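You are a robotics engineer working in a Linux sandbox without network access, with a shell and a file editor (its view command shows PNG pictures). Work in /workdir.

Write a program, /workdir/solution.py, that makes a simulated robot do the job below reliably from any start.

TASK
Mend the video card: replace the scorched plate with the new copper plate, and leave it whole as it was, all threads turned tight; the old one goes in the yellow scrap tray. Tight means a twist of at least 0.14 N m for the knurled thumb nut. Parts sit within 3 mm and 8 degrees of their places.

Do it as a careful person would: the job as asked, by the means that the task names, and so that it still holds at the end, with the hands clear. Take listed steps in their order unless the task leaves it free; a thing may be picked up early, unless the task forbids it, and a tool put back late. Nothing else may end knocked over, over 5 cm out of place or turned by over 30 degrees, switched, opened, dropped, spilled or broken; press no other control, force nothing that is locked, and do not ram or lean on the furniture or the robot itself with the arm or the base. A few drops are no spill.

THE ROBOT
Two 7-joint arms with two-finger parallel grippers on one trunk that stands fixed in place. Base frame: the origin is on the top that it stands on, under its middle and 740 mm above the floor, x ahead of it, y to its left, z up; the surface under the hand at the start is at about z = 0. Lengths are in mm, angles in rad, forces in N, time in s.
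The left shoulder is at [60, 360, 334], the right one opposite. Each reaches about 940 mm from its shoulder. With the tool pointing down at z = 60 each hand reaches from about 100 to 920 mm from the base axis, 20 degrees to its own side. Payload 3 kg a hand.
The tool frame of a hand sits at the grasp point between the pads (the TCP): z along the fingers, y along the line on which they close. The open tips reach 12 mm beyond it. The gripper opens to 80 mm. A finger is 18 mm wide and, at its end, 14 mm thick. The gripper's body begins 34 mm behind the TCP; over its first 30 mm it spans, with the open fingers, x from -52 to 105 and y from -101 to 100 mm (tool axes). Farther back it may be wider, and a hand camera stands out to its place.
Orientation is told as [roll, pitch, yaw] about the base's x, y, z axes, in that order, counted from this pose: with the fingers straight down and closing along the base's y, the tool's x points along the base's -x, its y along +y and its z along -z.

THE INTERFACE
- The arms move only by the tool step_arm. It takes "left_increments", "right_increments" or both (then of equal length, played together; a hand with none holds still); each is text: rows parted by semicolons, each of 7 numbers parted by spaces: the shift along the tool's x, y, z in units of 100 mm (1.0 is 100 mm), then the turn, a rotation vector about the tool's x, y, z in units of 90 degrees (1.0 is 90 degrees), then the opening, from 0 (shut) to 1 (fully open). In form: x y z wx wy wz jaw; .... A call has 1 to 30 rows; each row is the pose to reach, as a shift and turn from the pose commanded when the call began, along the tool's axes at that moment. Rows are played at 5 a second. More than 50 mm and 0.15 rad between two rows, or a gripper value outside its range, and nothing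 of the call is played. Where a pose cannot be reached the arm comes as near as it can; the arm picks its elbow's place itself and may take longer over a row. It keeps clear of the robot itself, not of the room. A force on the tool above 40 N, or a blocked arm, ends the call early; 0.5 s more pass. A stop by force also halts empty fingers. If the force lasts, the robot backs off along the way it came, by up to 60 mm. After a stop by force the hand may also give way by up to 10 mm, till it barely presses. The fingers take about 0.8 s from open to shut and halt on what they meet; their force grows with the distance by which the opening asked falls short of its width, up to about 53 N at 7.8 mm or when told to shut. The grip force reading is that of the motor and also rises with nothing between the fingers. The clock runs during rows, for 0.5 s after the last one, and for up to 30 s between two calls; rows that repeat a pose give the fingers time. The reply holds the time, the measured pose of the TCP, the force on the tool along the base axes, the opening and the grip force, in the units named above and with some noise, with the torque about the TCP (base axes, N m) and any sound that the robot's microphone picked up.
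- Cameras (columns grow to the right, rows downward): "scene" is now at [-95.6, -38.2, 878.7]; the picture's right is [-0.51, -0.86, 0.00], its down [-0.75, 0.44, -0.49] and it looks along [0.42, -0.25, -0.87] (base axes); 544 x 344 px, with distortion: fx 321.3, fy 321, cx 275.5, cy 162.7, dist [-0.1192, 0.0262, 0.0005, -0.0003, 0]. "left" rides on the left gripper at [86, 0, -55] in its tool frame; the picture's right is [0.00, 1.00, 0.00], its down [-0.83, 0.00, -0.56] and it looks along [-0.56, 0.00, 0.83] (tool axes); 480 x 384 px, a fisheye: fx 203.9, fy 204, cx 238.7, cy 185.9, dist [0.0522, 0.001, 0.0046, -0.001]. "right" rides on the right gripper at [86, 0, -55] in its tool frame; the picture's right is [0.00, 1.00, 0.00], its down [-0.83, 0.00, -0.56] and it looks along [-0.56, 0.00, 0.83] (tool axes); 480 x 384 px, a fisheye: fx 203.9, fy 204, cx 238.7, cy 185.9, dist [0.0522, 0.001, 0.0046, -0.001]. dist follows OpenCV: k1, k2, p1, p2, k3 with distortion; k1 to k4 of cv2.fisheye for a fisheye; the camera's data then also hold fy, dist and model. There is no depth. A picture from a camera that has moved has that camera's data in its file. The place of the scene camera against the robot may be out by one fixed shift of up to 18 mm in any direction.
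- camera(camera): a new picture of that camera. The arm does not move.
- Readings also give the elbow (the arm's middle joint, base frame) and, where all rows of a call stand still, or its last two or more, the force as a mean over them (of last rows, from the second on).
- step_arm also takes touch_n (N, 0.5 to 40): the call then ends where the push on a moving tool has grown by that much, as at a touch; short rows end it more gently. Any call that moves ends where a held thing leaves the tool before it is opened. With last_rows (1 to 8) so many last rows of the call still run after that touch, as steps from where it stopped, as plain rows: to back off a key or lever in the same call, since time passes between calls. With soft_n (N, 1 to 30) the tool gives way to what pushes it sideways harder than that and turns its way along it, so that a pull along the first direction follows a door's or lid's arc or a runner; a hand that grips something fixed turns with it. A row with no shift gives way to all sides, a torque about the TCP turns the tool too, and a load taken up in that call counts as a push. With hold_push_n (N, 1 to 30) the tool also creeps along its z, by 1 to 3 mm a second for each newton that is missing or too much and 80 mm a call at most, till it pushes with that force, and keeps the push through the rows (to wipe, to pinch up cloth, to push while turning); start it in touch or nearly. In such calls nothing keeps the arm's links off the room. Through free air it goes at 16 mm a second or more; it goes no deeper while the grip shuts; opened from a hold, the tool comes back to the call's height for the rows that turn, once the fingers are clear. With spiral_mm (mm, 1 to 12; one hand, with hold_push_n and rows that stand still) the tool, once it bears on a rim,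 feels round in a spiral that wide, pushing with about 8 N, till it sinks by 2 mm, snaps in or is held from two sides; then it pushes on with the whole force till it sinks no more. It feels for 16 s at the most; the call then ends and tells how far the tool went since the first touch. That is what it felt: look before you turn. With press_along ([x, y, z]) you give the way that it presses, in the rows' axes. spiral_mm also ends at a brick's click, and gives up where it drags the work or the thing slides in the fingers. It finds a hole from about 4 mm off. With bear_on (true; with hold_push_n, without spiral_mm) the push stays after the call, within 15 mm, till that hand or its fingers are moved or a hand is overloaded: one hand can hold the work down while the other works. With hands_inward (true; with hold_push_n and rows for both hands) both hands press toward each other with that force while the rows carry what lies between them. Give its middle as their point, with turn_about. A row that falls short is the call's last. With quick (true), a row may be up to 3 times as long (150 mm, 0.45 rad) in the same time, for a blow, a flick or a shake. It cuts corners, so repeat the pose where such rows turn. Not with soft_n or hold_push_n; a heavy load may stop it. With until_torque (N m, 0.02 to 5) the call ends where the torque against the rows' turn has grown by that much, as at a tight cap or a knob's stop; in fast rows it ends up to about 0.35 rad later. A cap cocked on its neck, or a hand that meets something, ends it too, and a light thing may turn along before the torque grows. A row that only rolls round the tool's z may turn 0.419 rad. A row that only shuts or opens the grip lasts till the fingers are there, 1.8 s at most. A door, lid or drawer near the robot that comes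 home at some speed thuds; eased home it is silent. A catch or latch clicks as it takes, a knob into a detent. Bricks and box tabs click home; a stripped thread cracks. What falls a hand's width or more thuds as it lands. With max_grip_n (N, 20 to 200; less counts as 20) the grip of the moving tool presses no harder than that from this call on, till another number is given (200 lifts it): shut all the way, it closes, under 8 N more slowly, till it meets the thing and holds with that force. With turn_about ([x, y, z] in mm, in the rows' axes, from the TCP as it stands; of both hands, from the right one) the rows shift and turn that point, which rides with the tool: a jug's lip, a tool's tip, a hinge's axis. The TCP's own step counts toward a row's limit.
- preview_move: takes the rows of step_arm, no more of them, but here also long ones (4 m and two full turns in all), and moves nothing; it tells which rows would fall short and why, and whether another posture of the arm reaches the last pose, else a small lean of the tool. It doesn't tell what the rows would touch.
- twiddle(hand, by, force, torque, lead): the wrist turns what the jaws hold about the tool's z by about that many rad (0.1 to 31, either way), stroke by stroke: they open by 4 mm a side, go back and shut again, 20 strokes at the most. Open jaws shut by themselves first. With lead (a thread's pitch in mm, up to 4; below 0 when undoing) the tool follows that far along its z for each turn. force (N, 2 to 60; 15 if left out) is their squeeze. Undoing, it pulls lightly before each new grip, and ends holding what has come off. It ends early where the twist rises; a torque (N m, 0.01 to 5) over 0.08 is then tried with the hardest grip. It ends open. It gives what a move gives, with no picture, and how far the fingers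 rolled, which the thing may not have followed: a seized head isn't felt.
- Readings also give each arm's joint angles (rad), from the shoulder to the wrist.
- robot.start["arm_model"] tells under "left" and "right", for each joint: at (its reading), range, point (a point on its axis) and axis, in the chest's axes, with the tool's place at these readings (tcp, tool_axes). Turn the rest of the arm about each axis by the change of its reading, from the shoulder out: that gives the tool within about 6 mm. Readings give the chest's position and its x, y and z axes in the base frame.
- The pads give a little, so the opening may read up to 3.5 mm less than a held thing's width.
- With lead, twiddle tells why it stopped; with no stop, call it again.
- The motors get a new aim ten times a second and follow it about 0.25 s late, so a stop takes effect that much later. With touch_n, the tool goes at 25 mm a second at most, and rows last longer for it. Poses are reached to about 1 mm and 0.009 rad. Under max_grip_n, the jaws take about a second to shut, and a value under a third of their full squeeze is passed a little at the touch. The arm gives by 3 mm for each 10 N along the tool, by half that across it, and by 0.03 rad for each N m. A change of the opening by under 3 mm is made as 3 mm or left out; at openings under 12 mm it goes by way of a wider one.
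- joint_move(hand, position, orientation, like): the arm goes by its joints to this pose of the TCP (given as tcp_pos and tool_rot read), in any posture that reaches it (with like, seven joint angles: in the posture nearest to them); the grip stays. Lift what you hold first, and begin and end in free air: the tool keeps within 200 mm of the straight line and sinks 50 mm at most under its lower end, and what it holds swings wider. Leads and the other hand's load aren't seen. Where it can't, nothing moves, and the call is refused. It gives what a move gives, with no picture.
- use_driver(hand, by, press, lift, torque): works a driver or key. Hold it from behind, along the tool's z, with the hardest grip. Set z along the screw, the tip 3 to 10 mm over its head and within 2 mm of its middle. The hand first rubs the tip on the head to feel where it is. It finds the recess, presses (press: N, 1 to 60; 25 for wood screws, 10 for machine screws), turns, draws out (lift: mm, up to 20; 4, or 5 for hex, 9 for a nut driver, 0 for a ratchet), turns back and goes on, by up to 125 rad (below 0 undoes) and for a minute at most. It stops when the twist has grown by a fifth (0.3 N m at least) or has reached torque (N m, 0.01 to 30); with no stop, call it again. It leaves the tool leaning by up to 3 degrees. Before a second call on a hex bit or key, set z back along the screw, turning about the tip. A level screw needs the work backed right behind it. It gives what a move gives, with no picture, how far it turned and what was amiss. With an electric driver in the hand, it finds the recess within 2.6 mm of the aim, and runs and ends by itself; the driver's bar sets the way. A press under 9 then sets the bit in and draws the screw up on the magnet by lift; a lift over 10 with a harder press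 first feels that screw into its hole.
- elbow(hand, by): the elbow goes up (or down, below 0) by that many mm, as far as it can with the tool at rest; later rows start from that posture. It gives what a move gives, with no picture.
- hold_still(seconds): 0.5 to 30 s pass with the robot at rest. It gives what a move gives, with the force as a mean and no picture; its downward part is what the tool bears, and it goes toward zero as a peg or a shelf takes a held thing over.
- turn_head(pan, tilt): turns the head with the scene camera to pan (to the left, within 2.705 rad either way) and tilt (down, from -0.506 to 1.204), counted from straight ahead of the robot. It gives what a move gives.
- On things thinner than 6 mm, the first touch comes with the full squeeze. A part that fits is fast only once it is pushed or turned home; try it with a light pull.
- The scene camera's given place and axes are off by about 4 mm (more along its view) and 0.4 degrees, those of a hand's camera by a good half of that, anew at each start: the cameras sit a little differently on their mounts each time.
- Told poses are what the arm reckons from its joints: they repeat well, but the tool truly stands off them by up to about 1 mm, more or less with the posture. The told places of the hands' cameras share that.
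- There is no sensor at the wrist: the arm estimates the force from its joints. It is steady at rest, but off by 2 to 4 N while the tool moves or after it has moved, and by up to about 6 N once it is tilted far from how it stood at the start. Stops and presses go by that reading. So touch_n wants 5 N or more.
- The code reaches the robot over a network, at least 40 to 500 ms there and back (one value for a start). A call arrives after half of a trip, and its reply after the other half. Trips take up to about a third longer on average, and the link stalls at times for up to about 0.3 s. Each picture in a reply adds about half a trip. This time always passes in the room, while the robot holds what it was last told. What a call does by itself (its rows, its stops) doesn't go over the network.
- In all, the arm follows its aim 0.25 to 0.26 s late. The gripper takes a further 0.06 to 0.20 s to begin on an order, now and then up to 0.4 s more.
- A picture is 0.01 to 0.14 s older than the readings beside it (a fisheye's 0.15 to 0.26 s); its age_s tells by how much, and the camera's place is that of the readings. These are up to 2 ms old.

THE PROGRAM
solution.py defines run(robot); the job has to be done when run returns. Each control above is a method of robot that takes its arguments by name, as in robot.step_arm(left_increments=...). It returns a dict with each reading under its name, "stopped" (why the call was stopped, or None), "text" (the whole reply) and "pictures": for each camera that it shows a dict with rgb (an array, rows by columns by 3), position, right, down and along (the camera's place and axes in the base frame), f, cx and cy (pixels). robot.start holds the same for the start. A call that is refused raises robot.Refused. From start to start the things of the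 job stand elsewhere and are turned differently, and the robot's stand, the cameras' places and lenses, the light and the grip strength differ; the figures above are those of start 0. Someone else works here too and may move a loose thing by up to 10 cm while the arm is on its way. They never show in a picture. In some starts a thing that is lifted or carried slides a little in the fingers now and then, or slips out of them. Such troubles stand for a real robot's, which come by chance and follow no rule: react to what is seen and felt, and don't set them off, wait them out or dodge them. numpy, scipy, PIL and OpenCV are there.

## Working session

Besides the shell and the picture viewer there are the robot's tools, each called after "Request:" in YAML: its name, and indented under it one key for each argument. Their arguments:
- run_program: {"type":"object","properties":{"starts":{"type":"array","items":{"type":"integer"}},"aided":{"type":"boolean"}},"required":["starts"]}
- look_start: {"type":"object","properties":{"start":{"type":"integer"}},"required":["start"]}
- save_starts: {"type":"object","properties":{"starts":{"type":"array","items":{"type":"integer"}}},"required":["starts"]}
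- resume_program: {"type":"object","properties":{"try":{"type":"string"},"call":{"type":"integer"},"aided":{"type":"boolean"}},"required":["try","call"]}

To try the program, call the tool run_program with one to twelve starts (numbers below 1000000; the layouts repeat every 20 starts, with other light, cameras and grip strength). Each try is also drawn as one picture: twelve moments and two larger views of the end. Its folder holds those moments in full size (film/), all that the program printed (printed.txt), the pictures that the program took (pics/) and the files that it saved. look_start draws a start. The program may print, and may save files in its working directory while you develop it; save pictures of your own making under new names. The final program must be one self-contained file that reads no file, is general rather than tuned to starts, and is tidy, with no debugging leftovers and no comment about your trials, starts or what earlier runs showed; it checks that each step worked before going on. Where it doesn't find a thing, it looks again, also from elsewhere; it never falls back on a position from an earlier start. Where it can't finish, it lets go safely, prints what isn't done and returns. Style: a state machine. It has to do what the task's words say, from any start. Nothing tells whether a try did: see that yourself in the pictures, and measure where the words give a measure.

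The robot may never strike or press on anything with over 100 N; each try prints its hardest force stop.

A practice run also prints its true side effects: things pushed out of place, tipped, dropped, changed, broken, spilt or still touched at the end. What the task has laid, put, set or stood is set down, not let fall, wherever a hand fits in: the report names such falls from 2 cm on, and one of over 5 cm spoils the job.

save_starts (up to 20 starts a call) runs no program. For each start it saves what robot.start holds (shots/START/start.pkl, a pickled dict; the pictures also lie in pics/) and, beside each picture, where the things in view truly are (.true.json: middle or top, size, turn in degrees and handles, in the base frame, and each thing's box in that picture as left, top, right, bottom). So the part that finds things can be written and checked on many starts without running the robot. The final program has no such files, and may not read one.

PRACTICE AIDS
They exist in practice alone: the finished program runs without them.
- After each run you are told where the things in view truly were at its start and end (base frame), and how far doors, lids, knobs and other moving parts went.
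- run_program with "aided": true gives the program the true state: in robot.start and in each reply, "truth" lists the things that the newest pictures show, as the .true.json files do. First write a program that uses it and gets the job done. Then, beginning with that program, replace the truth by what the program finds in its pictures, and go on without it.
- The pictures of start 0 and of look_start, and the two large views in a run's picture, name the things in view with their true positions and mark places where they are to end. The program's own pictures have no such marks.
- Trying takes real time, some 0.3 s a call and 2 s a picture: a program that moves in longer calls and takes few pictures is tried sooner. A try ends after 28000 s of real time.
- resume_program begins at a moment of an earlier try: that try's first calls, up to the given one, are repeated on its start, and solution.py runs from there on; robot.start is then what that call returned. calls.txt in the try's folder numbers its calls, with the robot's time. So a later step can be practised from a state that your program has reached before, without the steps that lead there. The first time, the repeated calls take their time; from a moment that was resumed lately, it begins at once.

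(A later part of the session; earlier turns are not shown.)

```bash
cd /workdir; cat src/70_job.py
```

```text
# ----------------------------------------------------------------------------- the job

MOST_TROUBLES_IN_A_STEP = 8
MOST_TROUBLES = 30
NUT_LOOSE_TOP = 81.0
TIGHT_TWIST = 0.24


class State(enum.Enum):
    SURVEY = 'find the card, the tray and the copper plate'
    UNDO_NUT = 'undo the thumb nuts'
    PARK_NUT = 'take the thumb nuts off'
    PARK_COOLER = 'take the shroud and the heat sink off'
    SCRAP_OLD_PLATE = 'put the scorched plate in the tray'
    FIT_NEW_PLATE = 'fit the copper plate'
    SEAT_COOLER = 'put the heat sink and the shroud back'
    SET_NUT = 'put the thumb nuts back'
    TIGHTEN_NUT = 'turn the thumb nuts tight'
    INSPECT = 'check the card'
    RECOVER = 'put things right after a trouble'
    DONE = 'done'


class Job:
    """The state machine. A state's method does one step and checks it; what is known then gives the next state."""

    def __init__(self, robot):
        self.robot, self.room = robot, Room()
        self.arms = {hand: Arm(robot, hand, self.room) for hand in SIDE}
        self.hand = Handling(self.arms['right'], self.room)
        self.card, self.views = None, []
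        self.shroud = Part('shroud', SHROUD, self.room)
        self.sink = Part('heat sink', SINK, self.room)
        self.old_plate = Part('scorched plate', OLD_PLATE, self.room)
        self.new_plate = Part('copper plate', NEW_PLATE, self.room)
        self.tray = Part('tray', TRAY, self.room)
        self.nuts = [Part(name, NUT, self.room) for name in ('first nut', 'second nut')]
        self.surveyed = self.inspected = False
        self.part, self.trouble = None, None

    @property
    def arm(self):
        return self.hand.arm

    def on_card(self, z, along=0.0):
        return self.card @ level(along, 0, z)

    @staticmethod
    def is_on_stud(nut):
        return nut.is_at(shifted(nut.home, z=2), 8)

    def next_step(self):
        """The state that comes next, and the part that it deals with."""
        if not self.surveyed:
            return State.SURVEY, None
        if not self.new_plate.fitted:
            for nut in self.nuts:
                if not nut.is_parked():
                    return (State.UNDO_NUT if self.is_on_stud(nut) and not nut.loose else State.PARK_NUT), nut
            for part in (self.shroud, self.sink):
                if not part.is_parked():
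                    return State.PARK_COOLER, part
            if not self.old_plate.fitted:
                return State.SCRAP_OLD_PLATE, self.old_plate
            return State.FIT_NEW_PLATE, self.new_plate
        for part in (self.sink, self.shroud):
            if not part.fitted:
                return State.SEAT_COOLER, part
        for nut in reversed(self.nuts):
            if not nut.tight:
                return (State.TIGHTEN_NUT if self.is_on_stud(nut) else State.SET_NUT), nut
        return (State.DONE if self.inspected else State.INSPECT), None

    def run(self):
        troubles = []
        step = state = State.SURVEY
        while state is not State.DONE:
            self.hand.variety = 4.0 * troubles.count((step, self.part))
            try:
                getattr(self, state.name.lower())()
            except (Trouble, self.robot.Refused) as trouble:
                print(f'Trouble at "{state.value}": {trouble}.')
                troubles.append((step, self.part))
                if troubles.count(troubles[-1]) > MOST_TROUBLES_IN_A_STEP or len(troubles) > MOST_TROUBLES:
                    break
                self.trouble, state = trouble, State.RECOVER
            else:
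                step, self.part = self.next_step()
                state = step
        self.let_go()
        steps = list(State)
        left = [later.value for later in steps[steps.index(step):steps.index(State.RECOVER)]]
        print('Not done: ' + '; '.join(left) + '.' if left else 'The card is mended.')

    def let_go(self):
        """Sets down what the hand may still hold, and takes the hand away."""
        hand, arm = self.hand, self.arm
        with contextlib.suppress(Trouble, self.robot.Refused):
            if hand.carried is not None:
                self.lay_aside(self.parking_spots(hand.carried))
        with contextlib.suppress(Trouble, self.robot.Refused):
            if hand.carried is not None:
                arm.lower(arm.aim[2, 3] - 12, 6, speed=20)
                hand.release()
            hand.open_fingers()
            arm.stand_by()

    # ---- finding things

    def use(self, hand):
        """Makes one arm the working one, with the other out of its way."""
        self.arms[other(hand)].stand_by()
        self.hand.arm = self.arms[hand]

    def head_views(self):
        yield View(self.robot.camera(camera='scene')['pictures']['scene'])
        for arm in self.arms.values():
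            arm.stand_by()
        for pan, tilt in ((0, 1.2), (-0.9, 1.1), (0.9, 1.1), (0, 0.8), (-1.8, 1.1), (1.8, 1.1)):
            self.robot.turn_head(pan=pan, tilt=tilt)
            yield View(self.robot.camera(camera='scene')['pictures']['scene'])

    def calibrate(self, views, place):
        """Corrects the working camera's mount from views of the shroud; gives that one's pose, or None."""
        place, quality, shift = fit_outline(views, SHROUD, redness, place, calibrate=True)
        if quality < 0.7:
            return None
        self.arm.lens_shift = shift
        return place

    def calibrate_closely(self, views):
        """Adds views from near to those from high up; gives the shroud's pose."""
        place = self.calibrate(views + self.hand.look_round(self.shroud.place[:3, 3], TRAVEL_HEIGHT + 5), self.shroud.place)
        if place is None:
            raise Trouble('the shroud does not show clearly')
        self.arm.calibrated = True
        return place

    def change_hands(self):
        hand = self.arm.hand
        self.use(other(hand))
        try:
            if not self.arm.calibrated:
                self.calibrate_closely(self.hand.look_round(self.shroud.place[:3, 3], OVERVIEW_HEIGHT))
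        except Trouble:
            self.use(hand)

    def overview(self, hand, spot):
        """Looks down on a spot with one hand; gives the card's pose if it lies there."""
        self.use(hand)
        self.views = self.hand.look_round(spot, OVERVIEW_HEIGHT)
        for guess in list(SHROUD.guesses(self.views, spot, SHROUD_TOP, 200)):
            place = self.calibrate(self.views, guess)
            if place is not None:
                return at_height(place, 0)
        return None

    def find_card(self):
        for head_view in self.head_views():
            for spot in red_patches(head_view)[:1]:
                card = self.overview(min(SIDE, key=lambda hand: norm(spot - shoulder(hand))), spot)
                if card is not None:
                    return card
        raise Trouble('the card is not to be seen')

    def ease(self, hand):
        """How well an arm reaches the places of the job."""
        room = copy.copy(self.room)
        room.low, room.joints = {}, {side: REST for side in SIDE}
        parts = [self.sink, self.new_plate, self.old_plate, *self.nuts]
        reached = [np.mean([room.can_stand(hand, part.place @ grip) for _, grip in part.kind.grips]) for part in parts]
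        reached.append(np.mean([room.can_stand(hand, self.tray.place @ grip) for _, grip in OLD_PLATE.grips]))
        return float(np.log(np.array(reached) + 0.001).sum()) + (0.5 if hand == self.arm.hand else 0.0)

    def note_card(self, card):
        self.card = card
        self.room.work = card[:2, 3]
        self.room.low.update(card_solids(card))
        self.shroud.begin_at(self.on_card(SHROUD_TOP))
        self.sink.begin_at(self.on_card(FAN_TOP))
        self.old_plate.begin_at(self.on_card(SEAT_TOP))
        self.hand.pocket = self.old_plate.home
        for nut, end in zip(self.nuts, (1, -1)):
            nut.begin_at(self.on_card(NUT_TOP, end * STUD_SPACING))

    def locate(self, part):
        """Looks for a part round where it was last, first from near, then from high up."""
        kind = part.kind
        heights = {round(part.place[2, 3]), kind.size[2], round(part.home[2, 3])}
        taken = [nut for nut in self.nuts if kind is NUT and nut is not part]
        for height, reach in ((170, 150), (OVERVIEW_HEIGHT, 400)):
            views = self.hand.look_round(part.place[:2, 3], height)
            fits = [kind.fit(views, guess, ANY_POSE)
                    for z in heights for guess in kind.guesses(views, part.place[:3, 3], z, reach)]
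            fits = [fit for fit in fits if fit[1] > kind.sure and not any(nut.is_at(fit[0], 12) for nut in taken)]
            if fits:
                place = max(fits, key=lambda fit: fit[1])[0]
                place = min((way for _, way in any_way_round(kind, [(0, place)])), key=lambda way: gap(way, part.place)[1])
                part.put(place if tilt_of(place) > 0.1 else level(*place[:3, 3], yaw_of(place)))
                return
        raise Trouble(f'the {part.name} is not to be seen')

    def parking_spots(self, part):
        """Free places on the table for a part, as (cost, pose)."""
        step, kind = 5, part.kind
        offsets = np.arange(-440, 441, step)
        ground = carry(self.card, grid(offsets, offsets))
        free = (np.nan_to_num(colour_at(self.views, bare, ground)).max(0) > 0.5).astype(np.uint8)
        free = cv2.distanceTransform(cv2.morphologyEx(free, cv2.MORPH_CLOSE, np.ones((5, 5))), cv2.DIST_L2, 5) * step
        for solid in [solid for name, solid in self.room.low.items() if name != part.name] + self.room.tall:
            free = np.minimum(free, solid.ground_distance(ground))
        cells = np.argwhere(norm(ground - self.card[:3, 3], axis=-1)[::3, ::3] < 330) * 3
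        where = ground[cells[:, 0], cells[:, 1]]
        reach = norm((where - shoulder(self.arm.hand))[:, :2], axis=-1)
        effort = (norm(where - part.place[:3, 3], axis=-1) / 30 + np.maximum(np.abs(reach - 430) - 170, 0) / 8
                  + np.maximum(110 - self.room.tall_slack(where[:, None] + (0, 0, 90), 0), 0) / 5)
        spots = []
        for yaw in np.arange(0, max(kind.period, 0.1), math.pi / 6):
            under = cells[:, None] + np.round(carry(level(0, 0, 0, yaw), kind.underside)[:, 1::-1] / step).astype(int)
            least = free[under[..., 0], under[..., 1]].min(-1)
            cost = np.where(least < 25, np.inf, effort + np.maximum(60 - least, 0) / 4)
            for _ in range(5 if kind.period else 12):
                best = cost.argmin()
                if np.isfinite(cost[best]):
                    spots.append((cost[best], level(*where[best, :2], kind.size[2], yaw_of(self.card) + yaw)))
                    cost[norm(where - where[best], axis=-1) < 50] = np.inf
        if not spots:
            raise Trouble('there is no free place on the table')
        cheapest = min(cost for cost, _ in spots)
        return any_way_round(kind, [(cost - cheapest, spot) for cost, spot in spots])

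    def tray_spots(self):
        floor = at_height(self.tray.place, TRAY_FLOOR + OLD_PLATE.size[2])
        return any_way_round(OLD_PLATE, [(0, floor), (2, floor @ level(0, 0, 0, math.pi / 4))])

    # ---- the states

    def survey(self):
        self.room.work = None
        for arm in self.arms.values():
            arm.rise(OVERVIEW_HEIGHT + 20)
        card = self.find_card()
        tray = TRAY.find(self.views, card[:3, 3], TRAY.size[2], 450)
        plate = NEW_PLATE.find(self.views, card[:3, 3], HOLDER_TOP, 420)
        if tray is None or plate is None:
            raise Trouble('the tray or the copper plate is not to be seen')
        if (inv(card) @ tray)[1, 3] < 0:
            card = card @ level(0, 0, 0, math.pi)
        leaflet = find_leaflet(self.views, card)
        if leaflet is None:
            raise Trouble('the leaflet is not to be seen')
        self.room.tall = leaflet_solids(leaflet)
        self.tray.begin_at(tray)
        self.new_plate.begin_at(plate)
        self.note_card(card)
        best = max(SIDE, key=self.ease)
        if best != self.arm.hand and self.overview(best, card[:3, 3]) is None:
            raise Trouble('the other hand does not see the card')
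        self.note_card(at_height(self.calibrate_closely(self.views), 0))
        self.surveyed = True

    def undo_nut(self):
        hand, arm, nut = self.hand, self.arm, self.part
        stroke = hand.take_up_turning(nut, -1)
        start, turns = arm.aim, 0.0
        while not nut.loose:
            if turns > 14:
                raise Trouble('the nut does not come off')
            turned = hand.turn(start, stroke, 45)
            turns -= turned / (2 * math.pi)
            nut.put(at_height(nut.place, min(NUT_LOOSE_TOP, nut.place[2, 3] - turned * THREAD_PITCH / (2 * math.pi))))
            if nut.place[2, 3] > NUT_LOOSE_TOP - 1:
                before, z = arm.aim, arm.tool[2, 3]
                nut.loose = arm.move(shifted(before, z=5), speed=5, rest=1, touch_n=12) and arm.tool[2, 3] - z > 3
                arm.move(before)
            start = hand.wind_back(start, turned)

    def lay_aside(self, spots):
        """Sets the held part down on the table and looks where it lies."""
        hand, part = self.hand, self.hand.carried
        spot = hand.bring(spots)
        hand.set_down(spot)
        part.put(level(*part.place[:2, 3], spot[2, 3], yaw_of(part.place)))
        hand.confirm(part, 12)
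        part.put(part.place)

    def keep_spot_for(self, part):
        """Marks the place where a part of the cooler is likely to be put once what lies on it is off."""
        room, low = self.room, self.room.low
        over = [self.shroud, part] + [nut for nut in self.nuts if not nut.is_parked()]
        room.low = {name: solid for name, solid in low.items() if name not in [upper.name for upper in over]}
        try:
            plans = room.plans(self.arm.hand, self.hand.skims(part, part.kind.grips, self.parking_spots(part)), 2)
        finally:
            room.low = low
        if plans:
            room.low['kept for the ' + part.name] = Box(plans[0][2][1], part.kind.size)

    def park(self, part):
        for later in (self.sink, self.shroud):
            if later is not part and not later.is_parked() and 'kept for the ' + later.name not in self.room.low:
                self.keep_spot_for(later)
        self.room.low.pop('kept for the ' + part.name, None)
        spots = self.parking_spots(part)
        self.hand.fetch(part, spots)
        self.lay_aside(spots)

    def park_nut(self):
        self.park(self.part)

    def park_cooler(self):
        self.park(self.part)

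    def scrap_old_plate(self):
        hand, plate = self.hand, self.old_plate
        hand.fetch(plate, self.tray_spots())
        spot = hand.bring(self.tray_spots())
        hand.confirm(self.tray, 12)
        hand.set_down(spot)
        plate.put(at_height(plate.place, spot[2, 3]))
        hand.confirm(plate, 15)
        plate.fitted = True

    def fit(self, part, seats, entry, play, firm):
        """Fetches a part and lowers it into one of its seats, unless it has slid more than firm in the fingers."""
        hand = self.hand
        slid = hand.fetch(part, seats)
        if slid <= firm:
            seat = hand.bring(seats)
            slid = hand.slide()
        if slid > firm:
            raise Trouble(f'the {part.name} slid in the fingers')
        if not hand.insert(seat, entry, play):
            raise Trouble(f'the {part.name} does not go into its place')
        hand.release()
        part.put(seat)
        hand.confirm(part, 3)
        part.fitted = True

    def fit_new_plate(self):
        self.fit(self.new_plate, any_way_round(NEW_PLATE, [(0, self.on_card(SEAT_TOP))]), 3, 1.5, 2.0)

    def seat_cooler(self):
        foot = self.part.home[2, 3] - self.part.kind.size[2]
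        self.fit(self.part, [(0, self.part.home)], STUD_TOP - foot, 2.0, 3.0)

    def set_nut(self):
        seats = any_way_round(NUT, [(0, at_height(self.part.home, NUT_LOOSE_TOP))])
        self.fit(self.part, seats, STUD_TOP + NUT.size[2] - NUT_LOOSE_TOP, 3.5, 2.5)

    def tighten_nut(self):
        hand, arm, nut = self.hand, self.arm, self.part
        stroke = hand.take_up_turning(nut, 1)
        start, turns, stops = arm.aim, 0.0, 0
        while stops < 3:
            if turns > 12:
                raise Trouble('the nut does not come tight')
            turned = hand.turn(start, stroke, 45 if stops else 28, until_torque=TIGHT_TWIST)
            stops = stops + 1 if arm.stopped else 0
            turns += turned / (2 * math.pi)
            held = arm.twist
            arm.set_jaw(32)
            trace('  stroke %.2f turns %.2f twist %.2f %.2f' % (turned, turns, held, arm.twist), stops)
            start = hand.wind_back(start, turned)
        nut.put(at_height(nut.place, NUT_TOP))
        nut.tight = True

    def inspect(self):
        views = self.hand.look_round(self.card[:3, 3], TRAVEL_HEIGHT + 15)
        for part, seat in [(part, part.home) for part in (self.shroud, *self.nuts)]:
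            place, quality = part.kind.fit(views, seat, ANY_POSE)
            if quality < part.kind.sure or norm(place[:3, 3] - seat[:3, 3]) > 2.5:
                part.tight = False
                raise Trouble(f'the {part.name} does not sit as it did')
        self.inspected = True

    def recover(self):
        hand = self.hand
        if hand.carried is not None:
            self.lay_aside(self.parking_spots(hand.carried))
        else:
            hand.open_fingers()
            if self.surveyed and isinstance(self.trouble, NoWay):
                self.change_hands()
            elif self.part is not None:
                self.locate(self.part)
        if self.part is self.old_plate:
            self.locate(self.tray)


def any_way_round(kind, targets):
    return [(cost, target @ level(0, 0, 0, yaw)) for cost, target in targets for yaw in kind.same_looks()]


def run(robot):
    Job(robot).run()
```

```bash
cd /workdir; cat src/50_vision.py src/55_things.py
```

```text
# ----------------------------------------------------------------------------- seeing

HAND_CAMERA = np.array([86.0, 0.0, -55.0])


class View:
    """A picture with its camera's model. A hand's view also knows the tool's pose and the opening.

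    Its value is the brightness as a multiple of the picture's usual one.
    """

    def __init__(self, picture, lens_shift=np.zeros(6), tool=None, width=80.0, white=np.ones(3)):
        self.told = level(*picture['position'])
        axes = np.array([picture['right'], picture['down'], picture['along']], float).T
        self.told[:3, :3] = Rotation.from_matrix(axes).as_matrix()
        self.focal = np.array([picture['f'], picture.get('fy', picture['f'])], float)
        self.centre = np.array([picture['cx'], picture['cy']], float)
        self.dist = np.array(picture['dist'], float)
        self.fisheye = picture['model'] == 'fisheye'
        self.tool, self.width = tool, width
        self.rgb = cv2.GaussianBlur(np.asarray(picture['rgb'] / white, np.float32), (0, 0), 0.7)
        self.hue, self.saturation, value = cv2.split(cv2.cvtColor(self.rgb, cv2.COLOR_RGB2HSV))
        self.value = value / np.median(value[value > 25])
        self.correct(lens_shift)

    def correct(self, lens_shift):
        self.camera = self.told @ pose(lens_shift[:3], lens_shift[3:])
        self.eye = self.camera[:3, 3]

    def bend(self, radius):
        """The lens's factor on an angle from the axis (fisheye) or on its tangent."""
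        terms = self.dist if self.fisheye else self.dist[[0, 1, 4]]
        return 1 + sum(k * radius ** (2 * i + 2) for i, k in enumerate(terms))

    def project(self, points):
        local = (np.asarray(points, float) - self.eye) @ self.camera[:3, :3]
        sideways = norm(local[..., :2], axis=-1, keepdims=True) + 1e-9
        angle = np.arctan2(sideways, local[..., 2:])
        radius = angle if self.fisheye else np.tan(np.minimum(angle, 1.0))
        return local[..., :2] / sideways * radius * self.bend(radius) * self.focal + self.centre

    def on_plane(self, pixels, z):
        flat = (np.asarray(pixels, float) - self.centre) / self.focal
        radius = bent = norm(flat, axis=-1, keepdims=True) + 1e-9
        for _ in range(10):
            radius = bent / self.bend(radius)
        angle = radius if self.fisheye else np.arctan(radius)
        ray = np.concatenate([flat / bent * np.sin(angle), np.cos(angle)], -1) @ self.camera[:3, :3].T
        return self.eye + ray * (self.eye[2] - z) / np.maximum(-ray[..., 2:], 0.02)

    def shows(self, points):
        """Which points lie in the picture and are not hidden by the camera's own hand."""
        pixels = self.project(points)
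        shown = ((pixels > 3) & (pixels < np.array(self.rgb.shape[1::-1]) - 4)).all(-1)
        if self.tool is None:
            return shown
        shown &= norm(pixels - self.centre, axis=-1) < 228
        ray = carry(inv(self.tool), points) - HAND_CAMERA
        shown &= ray[..., 2] > -0.37 * ray[..., 0]
        for x in (11, 0, -11):
            share = (x - HAND_CAMERA[0]) / np.minimum(ray[..., 0], -1e-6)
            y, z = np.abs(share * ray[..., 1]) - self.width / 2, HAND_CAMERA[2] + share * ray[..., 2]
            shown &= ~((share < 1.05) & (z < 15) & (y > -3) & (y < 26 - 0.6 * z))
        return shown

    def sample(self, image, pixels):
        grid = np.asarray(pixels, np.float32).reshape(-1, 2)
        rows = np.resize(grid, (len(grid) // 1024 + 1, 1024, 2))
        values = cv2.remap(np.asarray(image, np.float32), rows, None, cv2.INTER_LINEAR, borderMode=cv2.BORDER_REPLICATE)
        return values.reshape(-1, *image.shape[2:])[:len(grid)].reshape(np.shape(pixels)[:-1] + image.shape[2:])


def white_of(picture):
    """A hand camera's colour cast, from the white body of the hand at the bottom of its picture."""
    body = np.median(picture['rgb'][-40:-10, 150:330].reshape(-1, 3), 0) + 1.0
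    return body / body.mean()


def colour_at(views, colour, points):
    """For each view and point: 1 where it has the colour, 0 where not, nan where it isn't shown."""
    return np.array([np.where(view.shows(points), view.sample(colour(view), view.project(points)), np.nan)
                     for view in views])


def mean_of(values, axis=None, least=1):
    """The mean of what is known, and 0 where too little is."""
    known = np.isfinite(values).sum(axis)
    return np.where(known >= least, np.nansum(values, axis) / np.maximum(known, 1), 0.0)


def hue_within(view, middle, spread):
    return np.abs(wrap(view.hue - middle, 360)) < spread


def red(view):
    return hue_within(view, 2, 12) & (view.saturation > 0.36) & (view.value > 0.3)


def copper(view):
    return hue_within(view, 23, 8) & (view.saturation > 0.44) & (view.value > 0.95)


def brown(view):
    return hue_within(view, 22, 18) & (view.saturation > 0.15) & (view.value < 0.95)


def yellow(view):
    return hue_within(view, 42, 9) & (view.saturation > 0.6) & (view.value > 0.3)


def blue(view):
    return hue_within(view, 204, 20) & (view.saturation > 0.28) & (view.value > 0.2)


def wood(view):
    return hue_within(view, 39, 9) & (np.abs(view.saturation - 0.44) < 0.16) & (view.value > 0.6)


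def bare(view):
    return blue(view) | wood(view)


def pale(view):
    return (view.saturation < 0.22) & (view.value > 0.6)


def grey(view):
    return (view.saturation < 0.24) | (view.value < 0.35)


def paper(view):
    return (view.saturation < 0.27) * np.clip(view.value / 0.7, 0, 1) ** 2


def redness(view):
    return view.rgb[..., 0] - view.rgb[..., 1]


def warmth(view):
    return view.rgb[..., 0] - view.rgb[..., 2]


def yellowness(view):
    return (view.rgb[..., 0] + view.rgb[..., 1]) / 2 - 2 * view.rgb[..., 2]


def whiteness(view):
    return view.rgb.min(-1)


def darkness(view):
    return -view.rgb.max(-1)


def any_colour(view):
    return view.rgb


def rectangle(length, width, spacing):
    """Points round a rectangle, its corners left out, with their outward normals."""
    rim = []
    for normal, reach, span in (((1, 0), length, width), ((-1, 0), length, width),
                                ((0, 1), width, length), ((0, -1), width, length)):
        for along in np.linspace(-span / 2, span / 2, round(span / spacing) + 2)[1:-1]:
            rim.append((normal[0] * reach / 2 + normal[1] * along, normal[1] * reach / 2 + normal[0] * along, *normal))
    return np.array(rim)


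def circle(x, radius, count, outward=1):
    angles = (np.arange(count) + 0.5) * 2 * math.pi / count
    cos, sin = np.cos(angles), np.sin(angles)
    return np.stack([x + radius * cos, radius * sin, outward * cos, outward * sin], -1)


def wall(rim, top, foot):
    """Outline rows (x, y, normal x, normal y, top, foot) of an upright wall."""
    return np.column_stack([rim, np.tile([top, foot], (len(rim), 1))])


def outline_seen(kind, place, view):
    """A thing's outline as a view sees it: a wall that faces the camera ends at its foot, and its top hides what's behind."""
    eye, outline = carry(inv(place), view.eye), kind.outline
    facing = ((eye[:2] - outline[:, :2]) * outline[:, 2:4]).sum(-1) > 0
    points = np.column_stack([outline[:, :2], np.where(facing, outline[:, 5], outline[:, 4])])
    normals = np.column_stack([outline[:, 2:4], np.zeros(len(outline))])
    at_top = points + (eye - points) * (points[:, 2:] / (points[:, 2:] - eye[2]))
    hidden = (points[:, 2] < 0) & (np.abs(at_top[:, :2]) < np.array(kind.face) / 2).all(-1)
    shown = view.shows(carry(place, np.nan_to_num(points))) & ~np.isnan(points[:, 2]) & ~hidden
    return points[shown], normals[shown]


def find_edges(view, image, place, points, normals, reach):
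    """Where a grey image falls off across an outline, or a coloured one changes: pixels, normals and strengths."""
    pixels = view.project(carry(place, points))
    along = view.project(carry(place, points + 0.1 * np.cross(normals, (0, 0, 1)))) - pixels
    across = along[:, ::-1] * (1, -1) / (norm(along, axis=-1, keepdims=True) + 1e-9)
    outward = view.project(carry(place, points + 0.1 * normals)) - pixels
    across *= np.where((across * outward).sum(-1, keepdims=True) < 0, -1, 1)
    width = np.clip(reach * view.focal[0] / norm(carry(place, points) - view.eye, axis=-1), 2, 30)[:, None]
    steps = np.arange(-math.ceil(width.max()) - 1.5, math.ceil(width.max()) + 2, 0.5)
    line = pixels[:, None] + steps[:, None] * across[:, None]
    profile = sum(view.sample(image, line + side * across[:, None, ::-1] * (1, -1)) for side in (-1, 0, 1)) / 3
    fall, steps = profile[:, :-4] - profile[:, 4:], steps[2:-2]
    if fall.ndim == 3:
        fall = norm(fall, axis=-1) / 2
    best = np.clip((fall * np.exp(-(steps / width) ** 2 / 2) * (np.abs(steps) <= width)).argmax(1), 1, len(steps) - 2)
    before, peak, after = (fall[np.arange(len(best)), best + i] for i in (-1, 0, 1))
    offset = steps[best] + 0.5 * np.clip((after - before) / np.maximum(4 * peak - 2 * before - 2 * after, 1e-3), -1, 1)
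    return pixels + offset[:, None] * across, across, peak


LYING_FLAT = (30, 30, 1e-3, 1e-5, 1e-5, 0.5)
ANY_POSE = (30, 30, 30, 0.3, 0.3, 0.5)
LENS_SPREAD = (3, 3, 3, 0.005, 0.005, 0.005)


def fit_outline(views, kind, channel, start, spread=LYING_FLAT, reach=8.0, frame=None, calibrate=False):
    """Moves a thing's outline onto the edges in views. Gives its pose and the share of it that lies on edges.

    The spread tells how freely it shifts and turns, in its own frame or in the given one.
    With calibrate, the views' camera is corrected as well, and the correction is given third.
    """
    images = [channel(view) for view in views]
    spread = np.array(tuple(spread) + (LENS_SPREAD if calibrate else ()), float)
    change, frame = np.zeros(len(spread)), start if frame is None else frame

    def placed(values):
        for view in views if calibrate else ():
            view.correct(values[6:])
        return frame @ pose(values[:3], values[3:6]) @ inv(frame) @ start

    def misses(values):
        trial = placed(values)
        return np.concatenate([((view.project(carry(trial, points)) - pixels) * across).sum(-1)
                               for view, points, pixels, across, _ in found])

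    for window in (reach, reach, reach / 2, reach / 4, 1.0, 0.7):
        place, found = placed(change), []
        for view, image in zip(views, images):
            points, normals = outline_seen(kind, place, view)
            if len(points) >= 0.2 * len(kind.outline):
                found.append((view, points, *find_edges(view, image, place, points, normals, window)))
        if not found:
            return place, 0.0, change[6:]
        strength = np.concatenate([item[4] for item in found])
        trust = np.clip(strength / max(12.0, 0.6 * np.median(strength)), 0, 1) ** 2
        miss = misses(change)
        slope = np.stack([misses(change + 1e-4 * unit) - miss for unit in np.eye(len(change))], -1) / 1e-4 * spread
        step = np.zeros(len(change))
        for scale in np.geomspace(max(0.6, window), 0.6, 6):
            weight = trust / (1 + ((miss + slope @ step) / scale) ** 2) ** 2 / scale ** 2
            step = -np.linalg.solve(slope.T * weight @ slope + np.eye(len(step)), slope.T * weight @ miss + change / spread)
        change = change + step * spread
    ranges = np.concatenate([norm(carry(place, points) - view.eye, axis=-1) / view.focal[0] for view, points, *_ in found])
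    on_edges = (np.abs(misses(change)) < np.maximum(1.0, 0.35 / ranges)) & (trust > 0.2)
    return placed(change), float(on_edges.mean()), change[6:]
# ----------------------------------------------------------------------------- the things of the job

STUD_SPACING = 86.0
STUD_TOP = 65.5
SHROUD_TOP = 52.0
FAN_TOP = 48.0
SEAT_TOP = 20.0
NUT_TOP = 76.0
HOLDER_TOP = 19.0
TRAY_FLOOR = 4.0
LEAFLET_WIDTH = 420.0
LEAFLET_LEAN = 0.47


def shroud_outline():
    rim = rectangle(160, 58, 4)
    sides, ends = rim[rim[:, 2] == 0], rim[(rim[:, 2] != 0) & (np.abs(rim[:, 1]) > 11)]
    fans = [wall(circle(x, 22.6, 32, -1), 0, np.nan) for x in (-33, 33)]
    return np.vstack([wall(sides, 0, -10.5), wall(ends, 0, np.nan), *fans])


def sink_outline():
    """Its two eyes and their necks, the fins next to the fans, its sides, and the fans' hubs and screws."""
    ring, neck, block = circle(86, 8, 24), rectangle(158, 13.6, 2), rectangle(125.8, 58, 4)
    fin = block[block[:, 2] > 0] * (1, 1, -1, 1)
    screws = [circle(33 + x, 1.9, 4) + (0, y, 0, 0) for x in (-21.6, 21.6) for y in (-21.6, 21.6)]
    eye = np.vstack([ring[ring[:, 0] > 82], circle(86, 3.1, 12, -1), neck[(neck[:, 0] > 73) & (neck[:, 2] == 0)]])
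    end = np.vstack([wall(eye, -25, -25), wall(fin, -12, -12), wall(np.vstack([circle(33, 8.1, 12), *screws]), 0, 0)])
    return np.vstack([end, end * (-1, 1, -1, 1, 1, 1), wall(block[block[:, 2] == 0][::3], -8, -28)])


def grip_pose(yaw, along, depth, pitch):
    """The tool in a part's frame, with its camera's side raised by pitch and its tips so deep under the top."""
    tip = 12 * math.cos(pitch) + 9 * abs(math.sin(pitch))
    return level(0, 0, 0, yaw) @ level(along, 0, tip - depth) @ FINGERS_DOWN @ pose(turn=(0, pitch, 0))


@dataclasses.dataclass(eq=False)
class Kind:
    """A kind of thing, how it looks and how it is gripped. A thing's pose is that of the middle of its top."""

    size: tuple
    period: float  # the turn that leaves it the same, 0 if any does
    face: tuple  # the part of its top that has its colour
    colour: object
    outline: np.ndarray
    channels: tuple  # images in which its outline may show
    tries: int = 2  # of fitting the outline, from guesses a little apart
    sure: float = 0.45  # the least share of the outline that must show
    blur: float = 0.0  # what one view can't tell of its place
    depth: float = 0.0
    opening: float = 80.0
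    holds: tuple = ()  # (cost, shift along it, pitch) of its grips

    def __post_init__(self):
        self.grips = [(cost, grip_pose(yaw, along, self.depth, pitch)) for cost, along, pitch in self.holds
                      for yaw in self.same_looks()]
        spans = (np.linspace(-side, side, 2 + side // 20) / 2 for side in self.size[:2])
        self.underside = grid(*spans, -self.size[2]).reshape(-1, 3)
        self.body = np.vstack([self.underside * (1, 1, share) for share in (0, 0.5, 1)])

    def same_looks(self):
        return np.arange(0, 2 * math.pi - 0.01, self.period or math.pi / 6)

    def fit(self, views, guess, spread=LYING_FLAT, frame=None):
        """The pose near a guess that fits the views, and how sure it is that this thing lies there."""
        spread = tuple(spread[:5]) + (spread[5] if self.period else 1e-5,)
        axes, chance, best = guess if frame is None else frame, np.random.default_rng(0), (guess, 0.0)
        face = grid(*(np.linspace(-side, side, 8) / 2 for side in self.face))
        for attempt, channel in zip(range(self.tries), itertools.cycle(self.channels)):
            nudge = chance.normal(0, np.minimum(spread, (3, 3, 4, 0.03, 0.03, 0.04))) * (attempt >= len(self.channels))
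            start = axes @ pose(nudge[:3], nudge[3:]) @ inv(axes) @ guess
            place, quality, _ = fit_outline(views, self, channel, start, spread, 7.0, frame)
            quality *= min(1.0, float(mean_of(colour_at(views, self.colour, carry(place, face)), least=8)) / 0.45)
            if quality > best[1] + 0.03:
                best = place, quality
            if quality > 0.85:
                break
        return best

    def fit_held(self, view, guess):
        """The same for a thing between the pads, where it can only slide in their plane."""
        spread = (30, 1e-3, 30, 1e-5, 0.3, 1e-5) if self.size[0] > 100 else (0.3, 1e-3, 30, 1e-5, 0.03, 1e-5)
        return self.fit([view], guess, spread, view.tool)

    def guesses(self, views, near, z, reach, count=4):
        """Poses at a height round a point where a patch of the thing's colour has about its shape."""
        step = max(2.0, self.face[1] / 12)
        offsets = np.arange(-reach - self.face[0], reach + self.face[0], step)
        points = grid(near[0] + offsets, near[1] + offsets, z)
        seen = mean_of(colour_at(views, self.colour, points), 0).astype(np.float32)
        half = math.ceil(0.75 * self.face[0] / step) + 3
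        patch = grid(*[np.arange(-half, half + 1) * step] * 2)
        yaws, scores = np.arange(0, max(self.period, 0.1), 0.13), []
        for yaw in yaws:
            beyond = (np.abs(carry(level(0, 0, 0, -yaw), patch)[..., :2]) - np.array(self.face) / 2).max(-1)
            inside, round_it = beyond < 0, (beyond > step) & (beyond < 4 * step)
            scores.append(cv2.filter2D(seen, -1, (inside / inside.sum() - round_it / round_it.sum()).astype(np.float32)))
        score = np.max(scores, 0) * (norm(points[..., :2] - near[:2], axis=-1) < reach)
        for _ in range(count):
            cell = np.unravel_index(score.argmax(), score.shape)
            if score[cell] < 0.12:
                return
            yield level(*points[cell], yaws[np.argmax([layer[cell] for layer in scores])])
            score[norm(points - points[cell], axis=-1) < 0.7 * self.face[0]] = 0

    def find(self, views, near, z, reach, spread=LYING_FLAT):
        """The pose of the thing within reach of a point, or None."""
        fits = [self.fit(views, guess, spread) for guess in self.guesses(views, near, z, reach)]
        place, quality = max(fits, key=lambda fit: fit[1], default=(None, 0.0))
        return place if quality > self.sure else None


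NUT_OUTLINE = np.vstack([wall(circle(0, 9.9, 24), 0, 0), wall(circle(0, 2.6, 8, -1), 0, 0)])
PLATE_HOLDS = ((0, 0, 0.0), (5, 0, 0.2), (10, 0, 0.4), (14, 0, 0.5), (18, 0, 0.58))
SHROUD = Kind((188, 58, 29), math.pi, (160, 58), red, shroud_outline(), (redness,),
              depth=11.0, holds=((0, 0, 0.0), (6, 15, 0.0), (8, 0, 0.15), (12, 25, 0.15), (16, 20, 0.3)))
SINK = Kind((188, 58, 28), math.pi, (118, 52), grey, sink_outline(), (any_colour, whiteness), tries=24, sure=0.55,
            depth=24.0, holds=((0, 0, 0.15), (3, 12, 0.2), (6, 24, 0.25), (10, 36, 0.3)))
NUT = Kind((20, 20, 24), 0, (17, 17), pale, NUT_OUTLINE, (whiteness, any_colour), tries=4, sure=0.6, blur=2.5,
           depth=20.0, opening=38.0, holds=((0, 0, 0.0), (5, 0, -0.12), (9, 0, 0.25)))
NEW_PLATE = Kind((40, 40, 6), math.pi / 2, (40, 40), copper, wall(rectangle(40, 40, 3), 0, -6), (warmth, redness),
                 depth=4.5, opening=51.0, holds=PLATE_HOLDS)
OLD_PLATE = Kind((40, 40, 6), math.pi / 2, (40, 40), brown, wall(rectangle(40, 40, 3), 0, np.nan), (warmth, darkness),
                 depth=4.5, opening=51.0, holds=PLATE_HOLDS)
TRAY = Kind((104, 104, 24), math.pi / 2, (104, 104), yellow, wall(rectangle(104, 104, 8), 0, -24), (yellowness,))


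class Part:
    """A loose thing: where it is, where it was at first, and how far it has been dealt with."""

    def __init__(self, name, kind, room):
        self.name, self.kind, self.room = name, kind, room
        self.place = self.home = None
        self.loose = self.fitted = self.tight = False

    def put(self, place):
        self.place = place
        self.room.low[self.name] = Box(place, self.kind.size)

    def begin_at(self, place):
        self.home = place
        self.put(place)

    def is_at(self, place, within):
        return norm(self.place[:3, 3] - place[:3, 3]) < within

    def is_parked(self):
        return self.place[2, 3] < self.kind.size[2] + 4


def red_patches(view):
    """Where a view shows large red patches on a blue ground, the likeliest first."""
    count, labels = cv2.connectedComponents(cv2.dilate(red(view).astype(np.uint8), np.ones((3, 3))))
    found = []
    for label in range(1, count):
        pixels = np.argwhere(labels == label)[:, ::-1]
        middle = view.on_plane(pixels.mean(0), SHROUD_TOP)
        if len(pixels) > 25 and norm(middle[:2]) < 900:
            ground = mean_of(colour_at([view], blue, middle * (1, 1, 0) + grid(*[np.linspace(-130, 130, 14)] * 2)))
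            found.append((len(pixels) * (float(ground) + 0.02), middle))
    return [middle for _, middle in sorted(found, key=lambda item: -item[0])]


def find_leaflet(views, card):
    """The pose of the middle of the leaflet's lower edge, with y pointing behind it, or None.

    Seen from the front it is a pale band of known width with the coloured table before and beside it.
    """
    step, half = 5.0, LEAFLET_WIDTH / 2
    offsets = np.arange(-600, 600, step)
    x, y = np.moveaxis(grid(np.arange(-56, 57) * step, np.arange(-8, 9) * step)[..., :2], -1, 0)
    band = (np.abs(x) < half) & (y > 0) & (y < 30)
    before = (np.abs(x) < half) & (y < 0) & (y > -30)
    beside = (np.abs(x) > half + 12) & (np.abs(y - 5) < 20)
    ground = grid(offsets, offsets)
    seen = mean_of(colour_at(views, paper, carry(card, ground)), 0).astype(np.float32)
    best, best_score = None, 0.45
    for yaw in np.arange(-0.7, 0.7, 0.02):
        cells = (carry(level(0, 0, 0, yaw), ground)[..., :2] - offsets[0]) / step
        turned = cv2.remap(seen, cells.astype(np.float32), None, cv2.INTER_LINEAR)
        inside, *outside = (cv2.filter2D(turned, -1, (part / part.sum()).astype(np.float32))
                            for part in (band, before, beside & (x < 0), beside & (x > 0)))
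        score = inside - outside[0] - 0.25 * (outside[1] + outside[2])
        score *= (np.abs(ground[..., 0]) < 250) & (np.abs(ground[..., 1] - 210) < 160)
        cell = np.unravel_index(score.argmax(), score.shape)
        if score[cell] > best_score:
            best, best_score = card @ level(0, 0, 0, yaw) @ level(*ground[cell]), score[cell]
    return best


def leaflet_solids(edge):
    face = edge @ pose(turn=(-LEAFLET_LEAN, 0, 0)) @ level(0, 10, 300)
    return [Box(face, (LEAFLET_WIDTH + 30, 20, 300)), Box(edge @ level(0, 170, 268), (LEAFLET_WIDTH + 30, 70, 268))]


def card_solids(card):
    solids = {'board': Box(card @ level(0, 0, 18), (262, 86, 18))}
    for end in (-1, 1):
        solids[f'stud {end}'] = Box(card @ level(end * STUD_SPACING, 0, STUD_TOP), (4, 4, STUD_TOP))
        solids[f'bracket {end}'] = Box(card @ level(end * 99, 0, 28), (4, 76, 28))
    return solids
```

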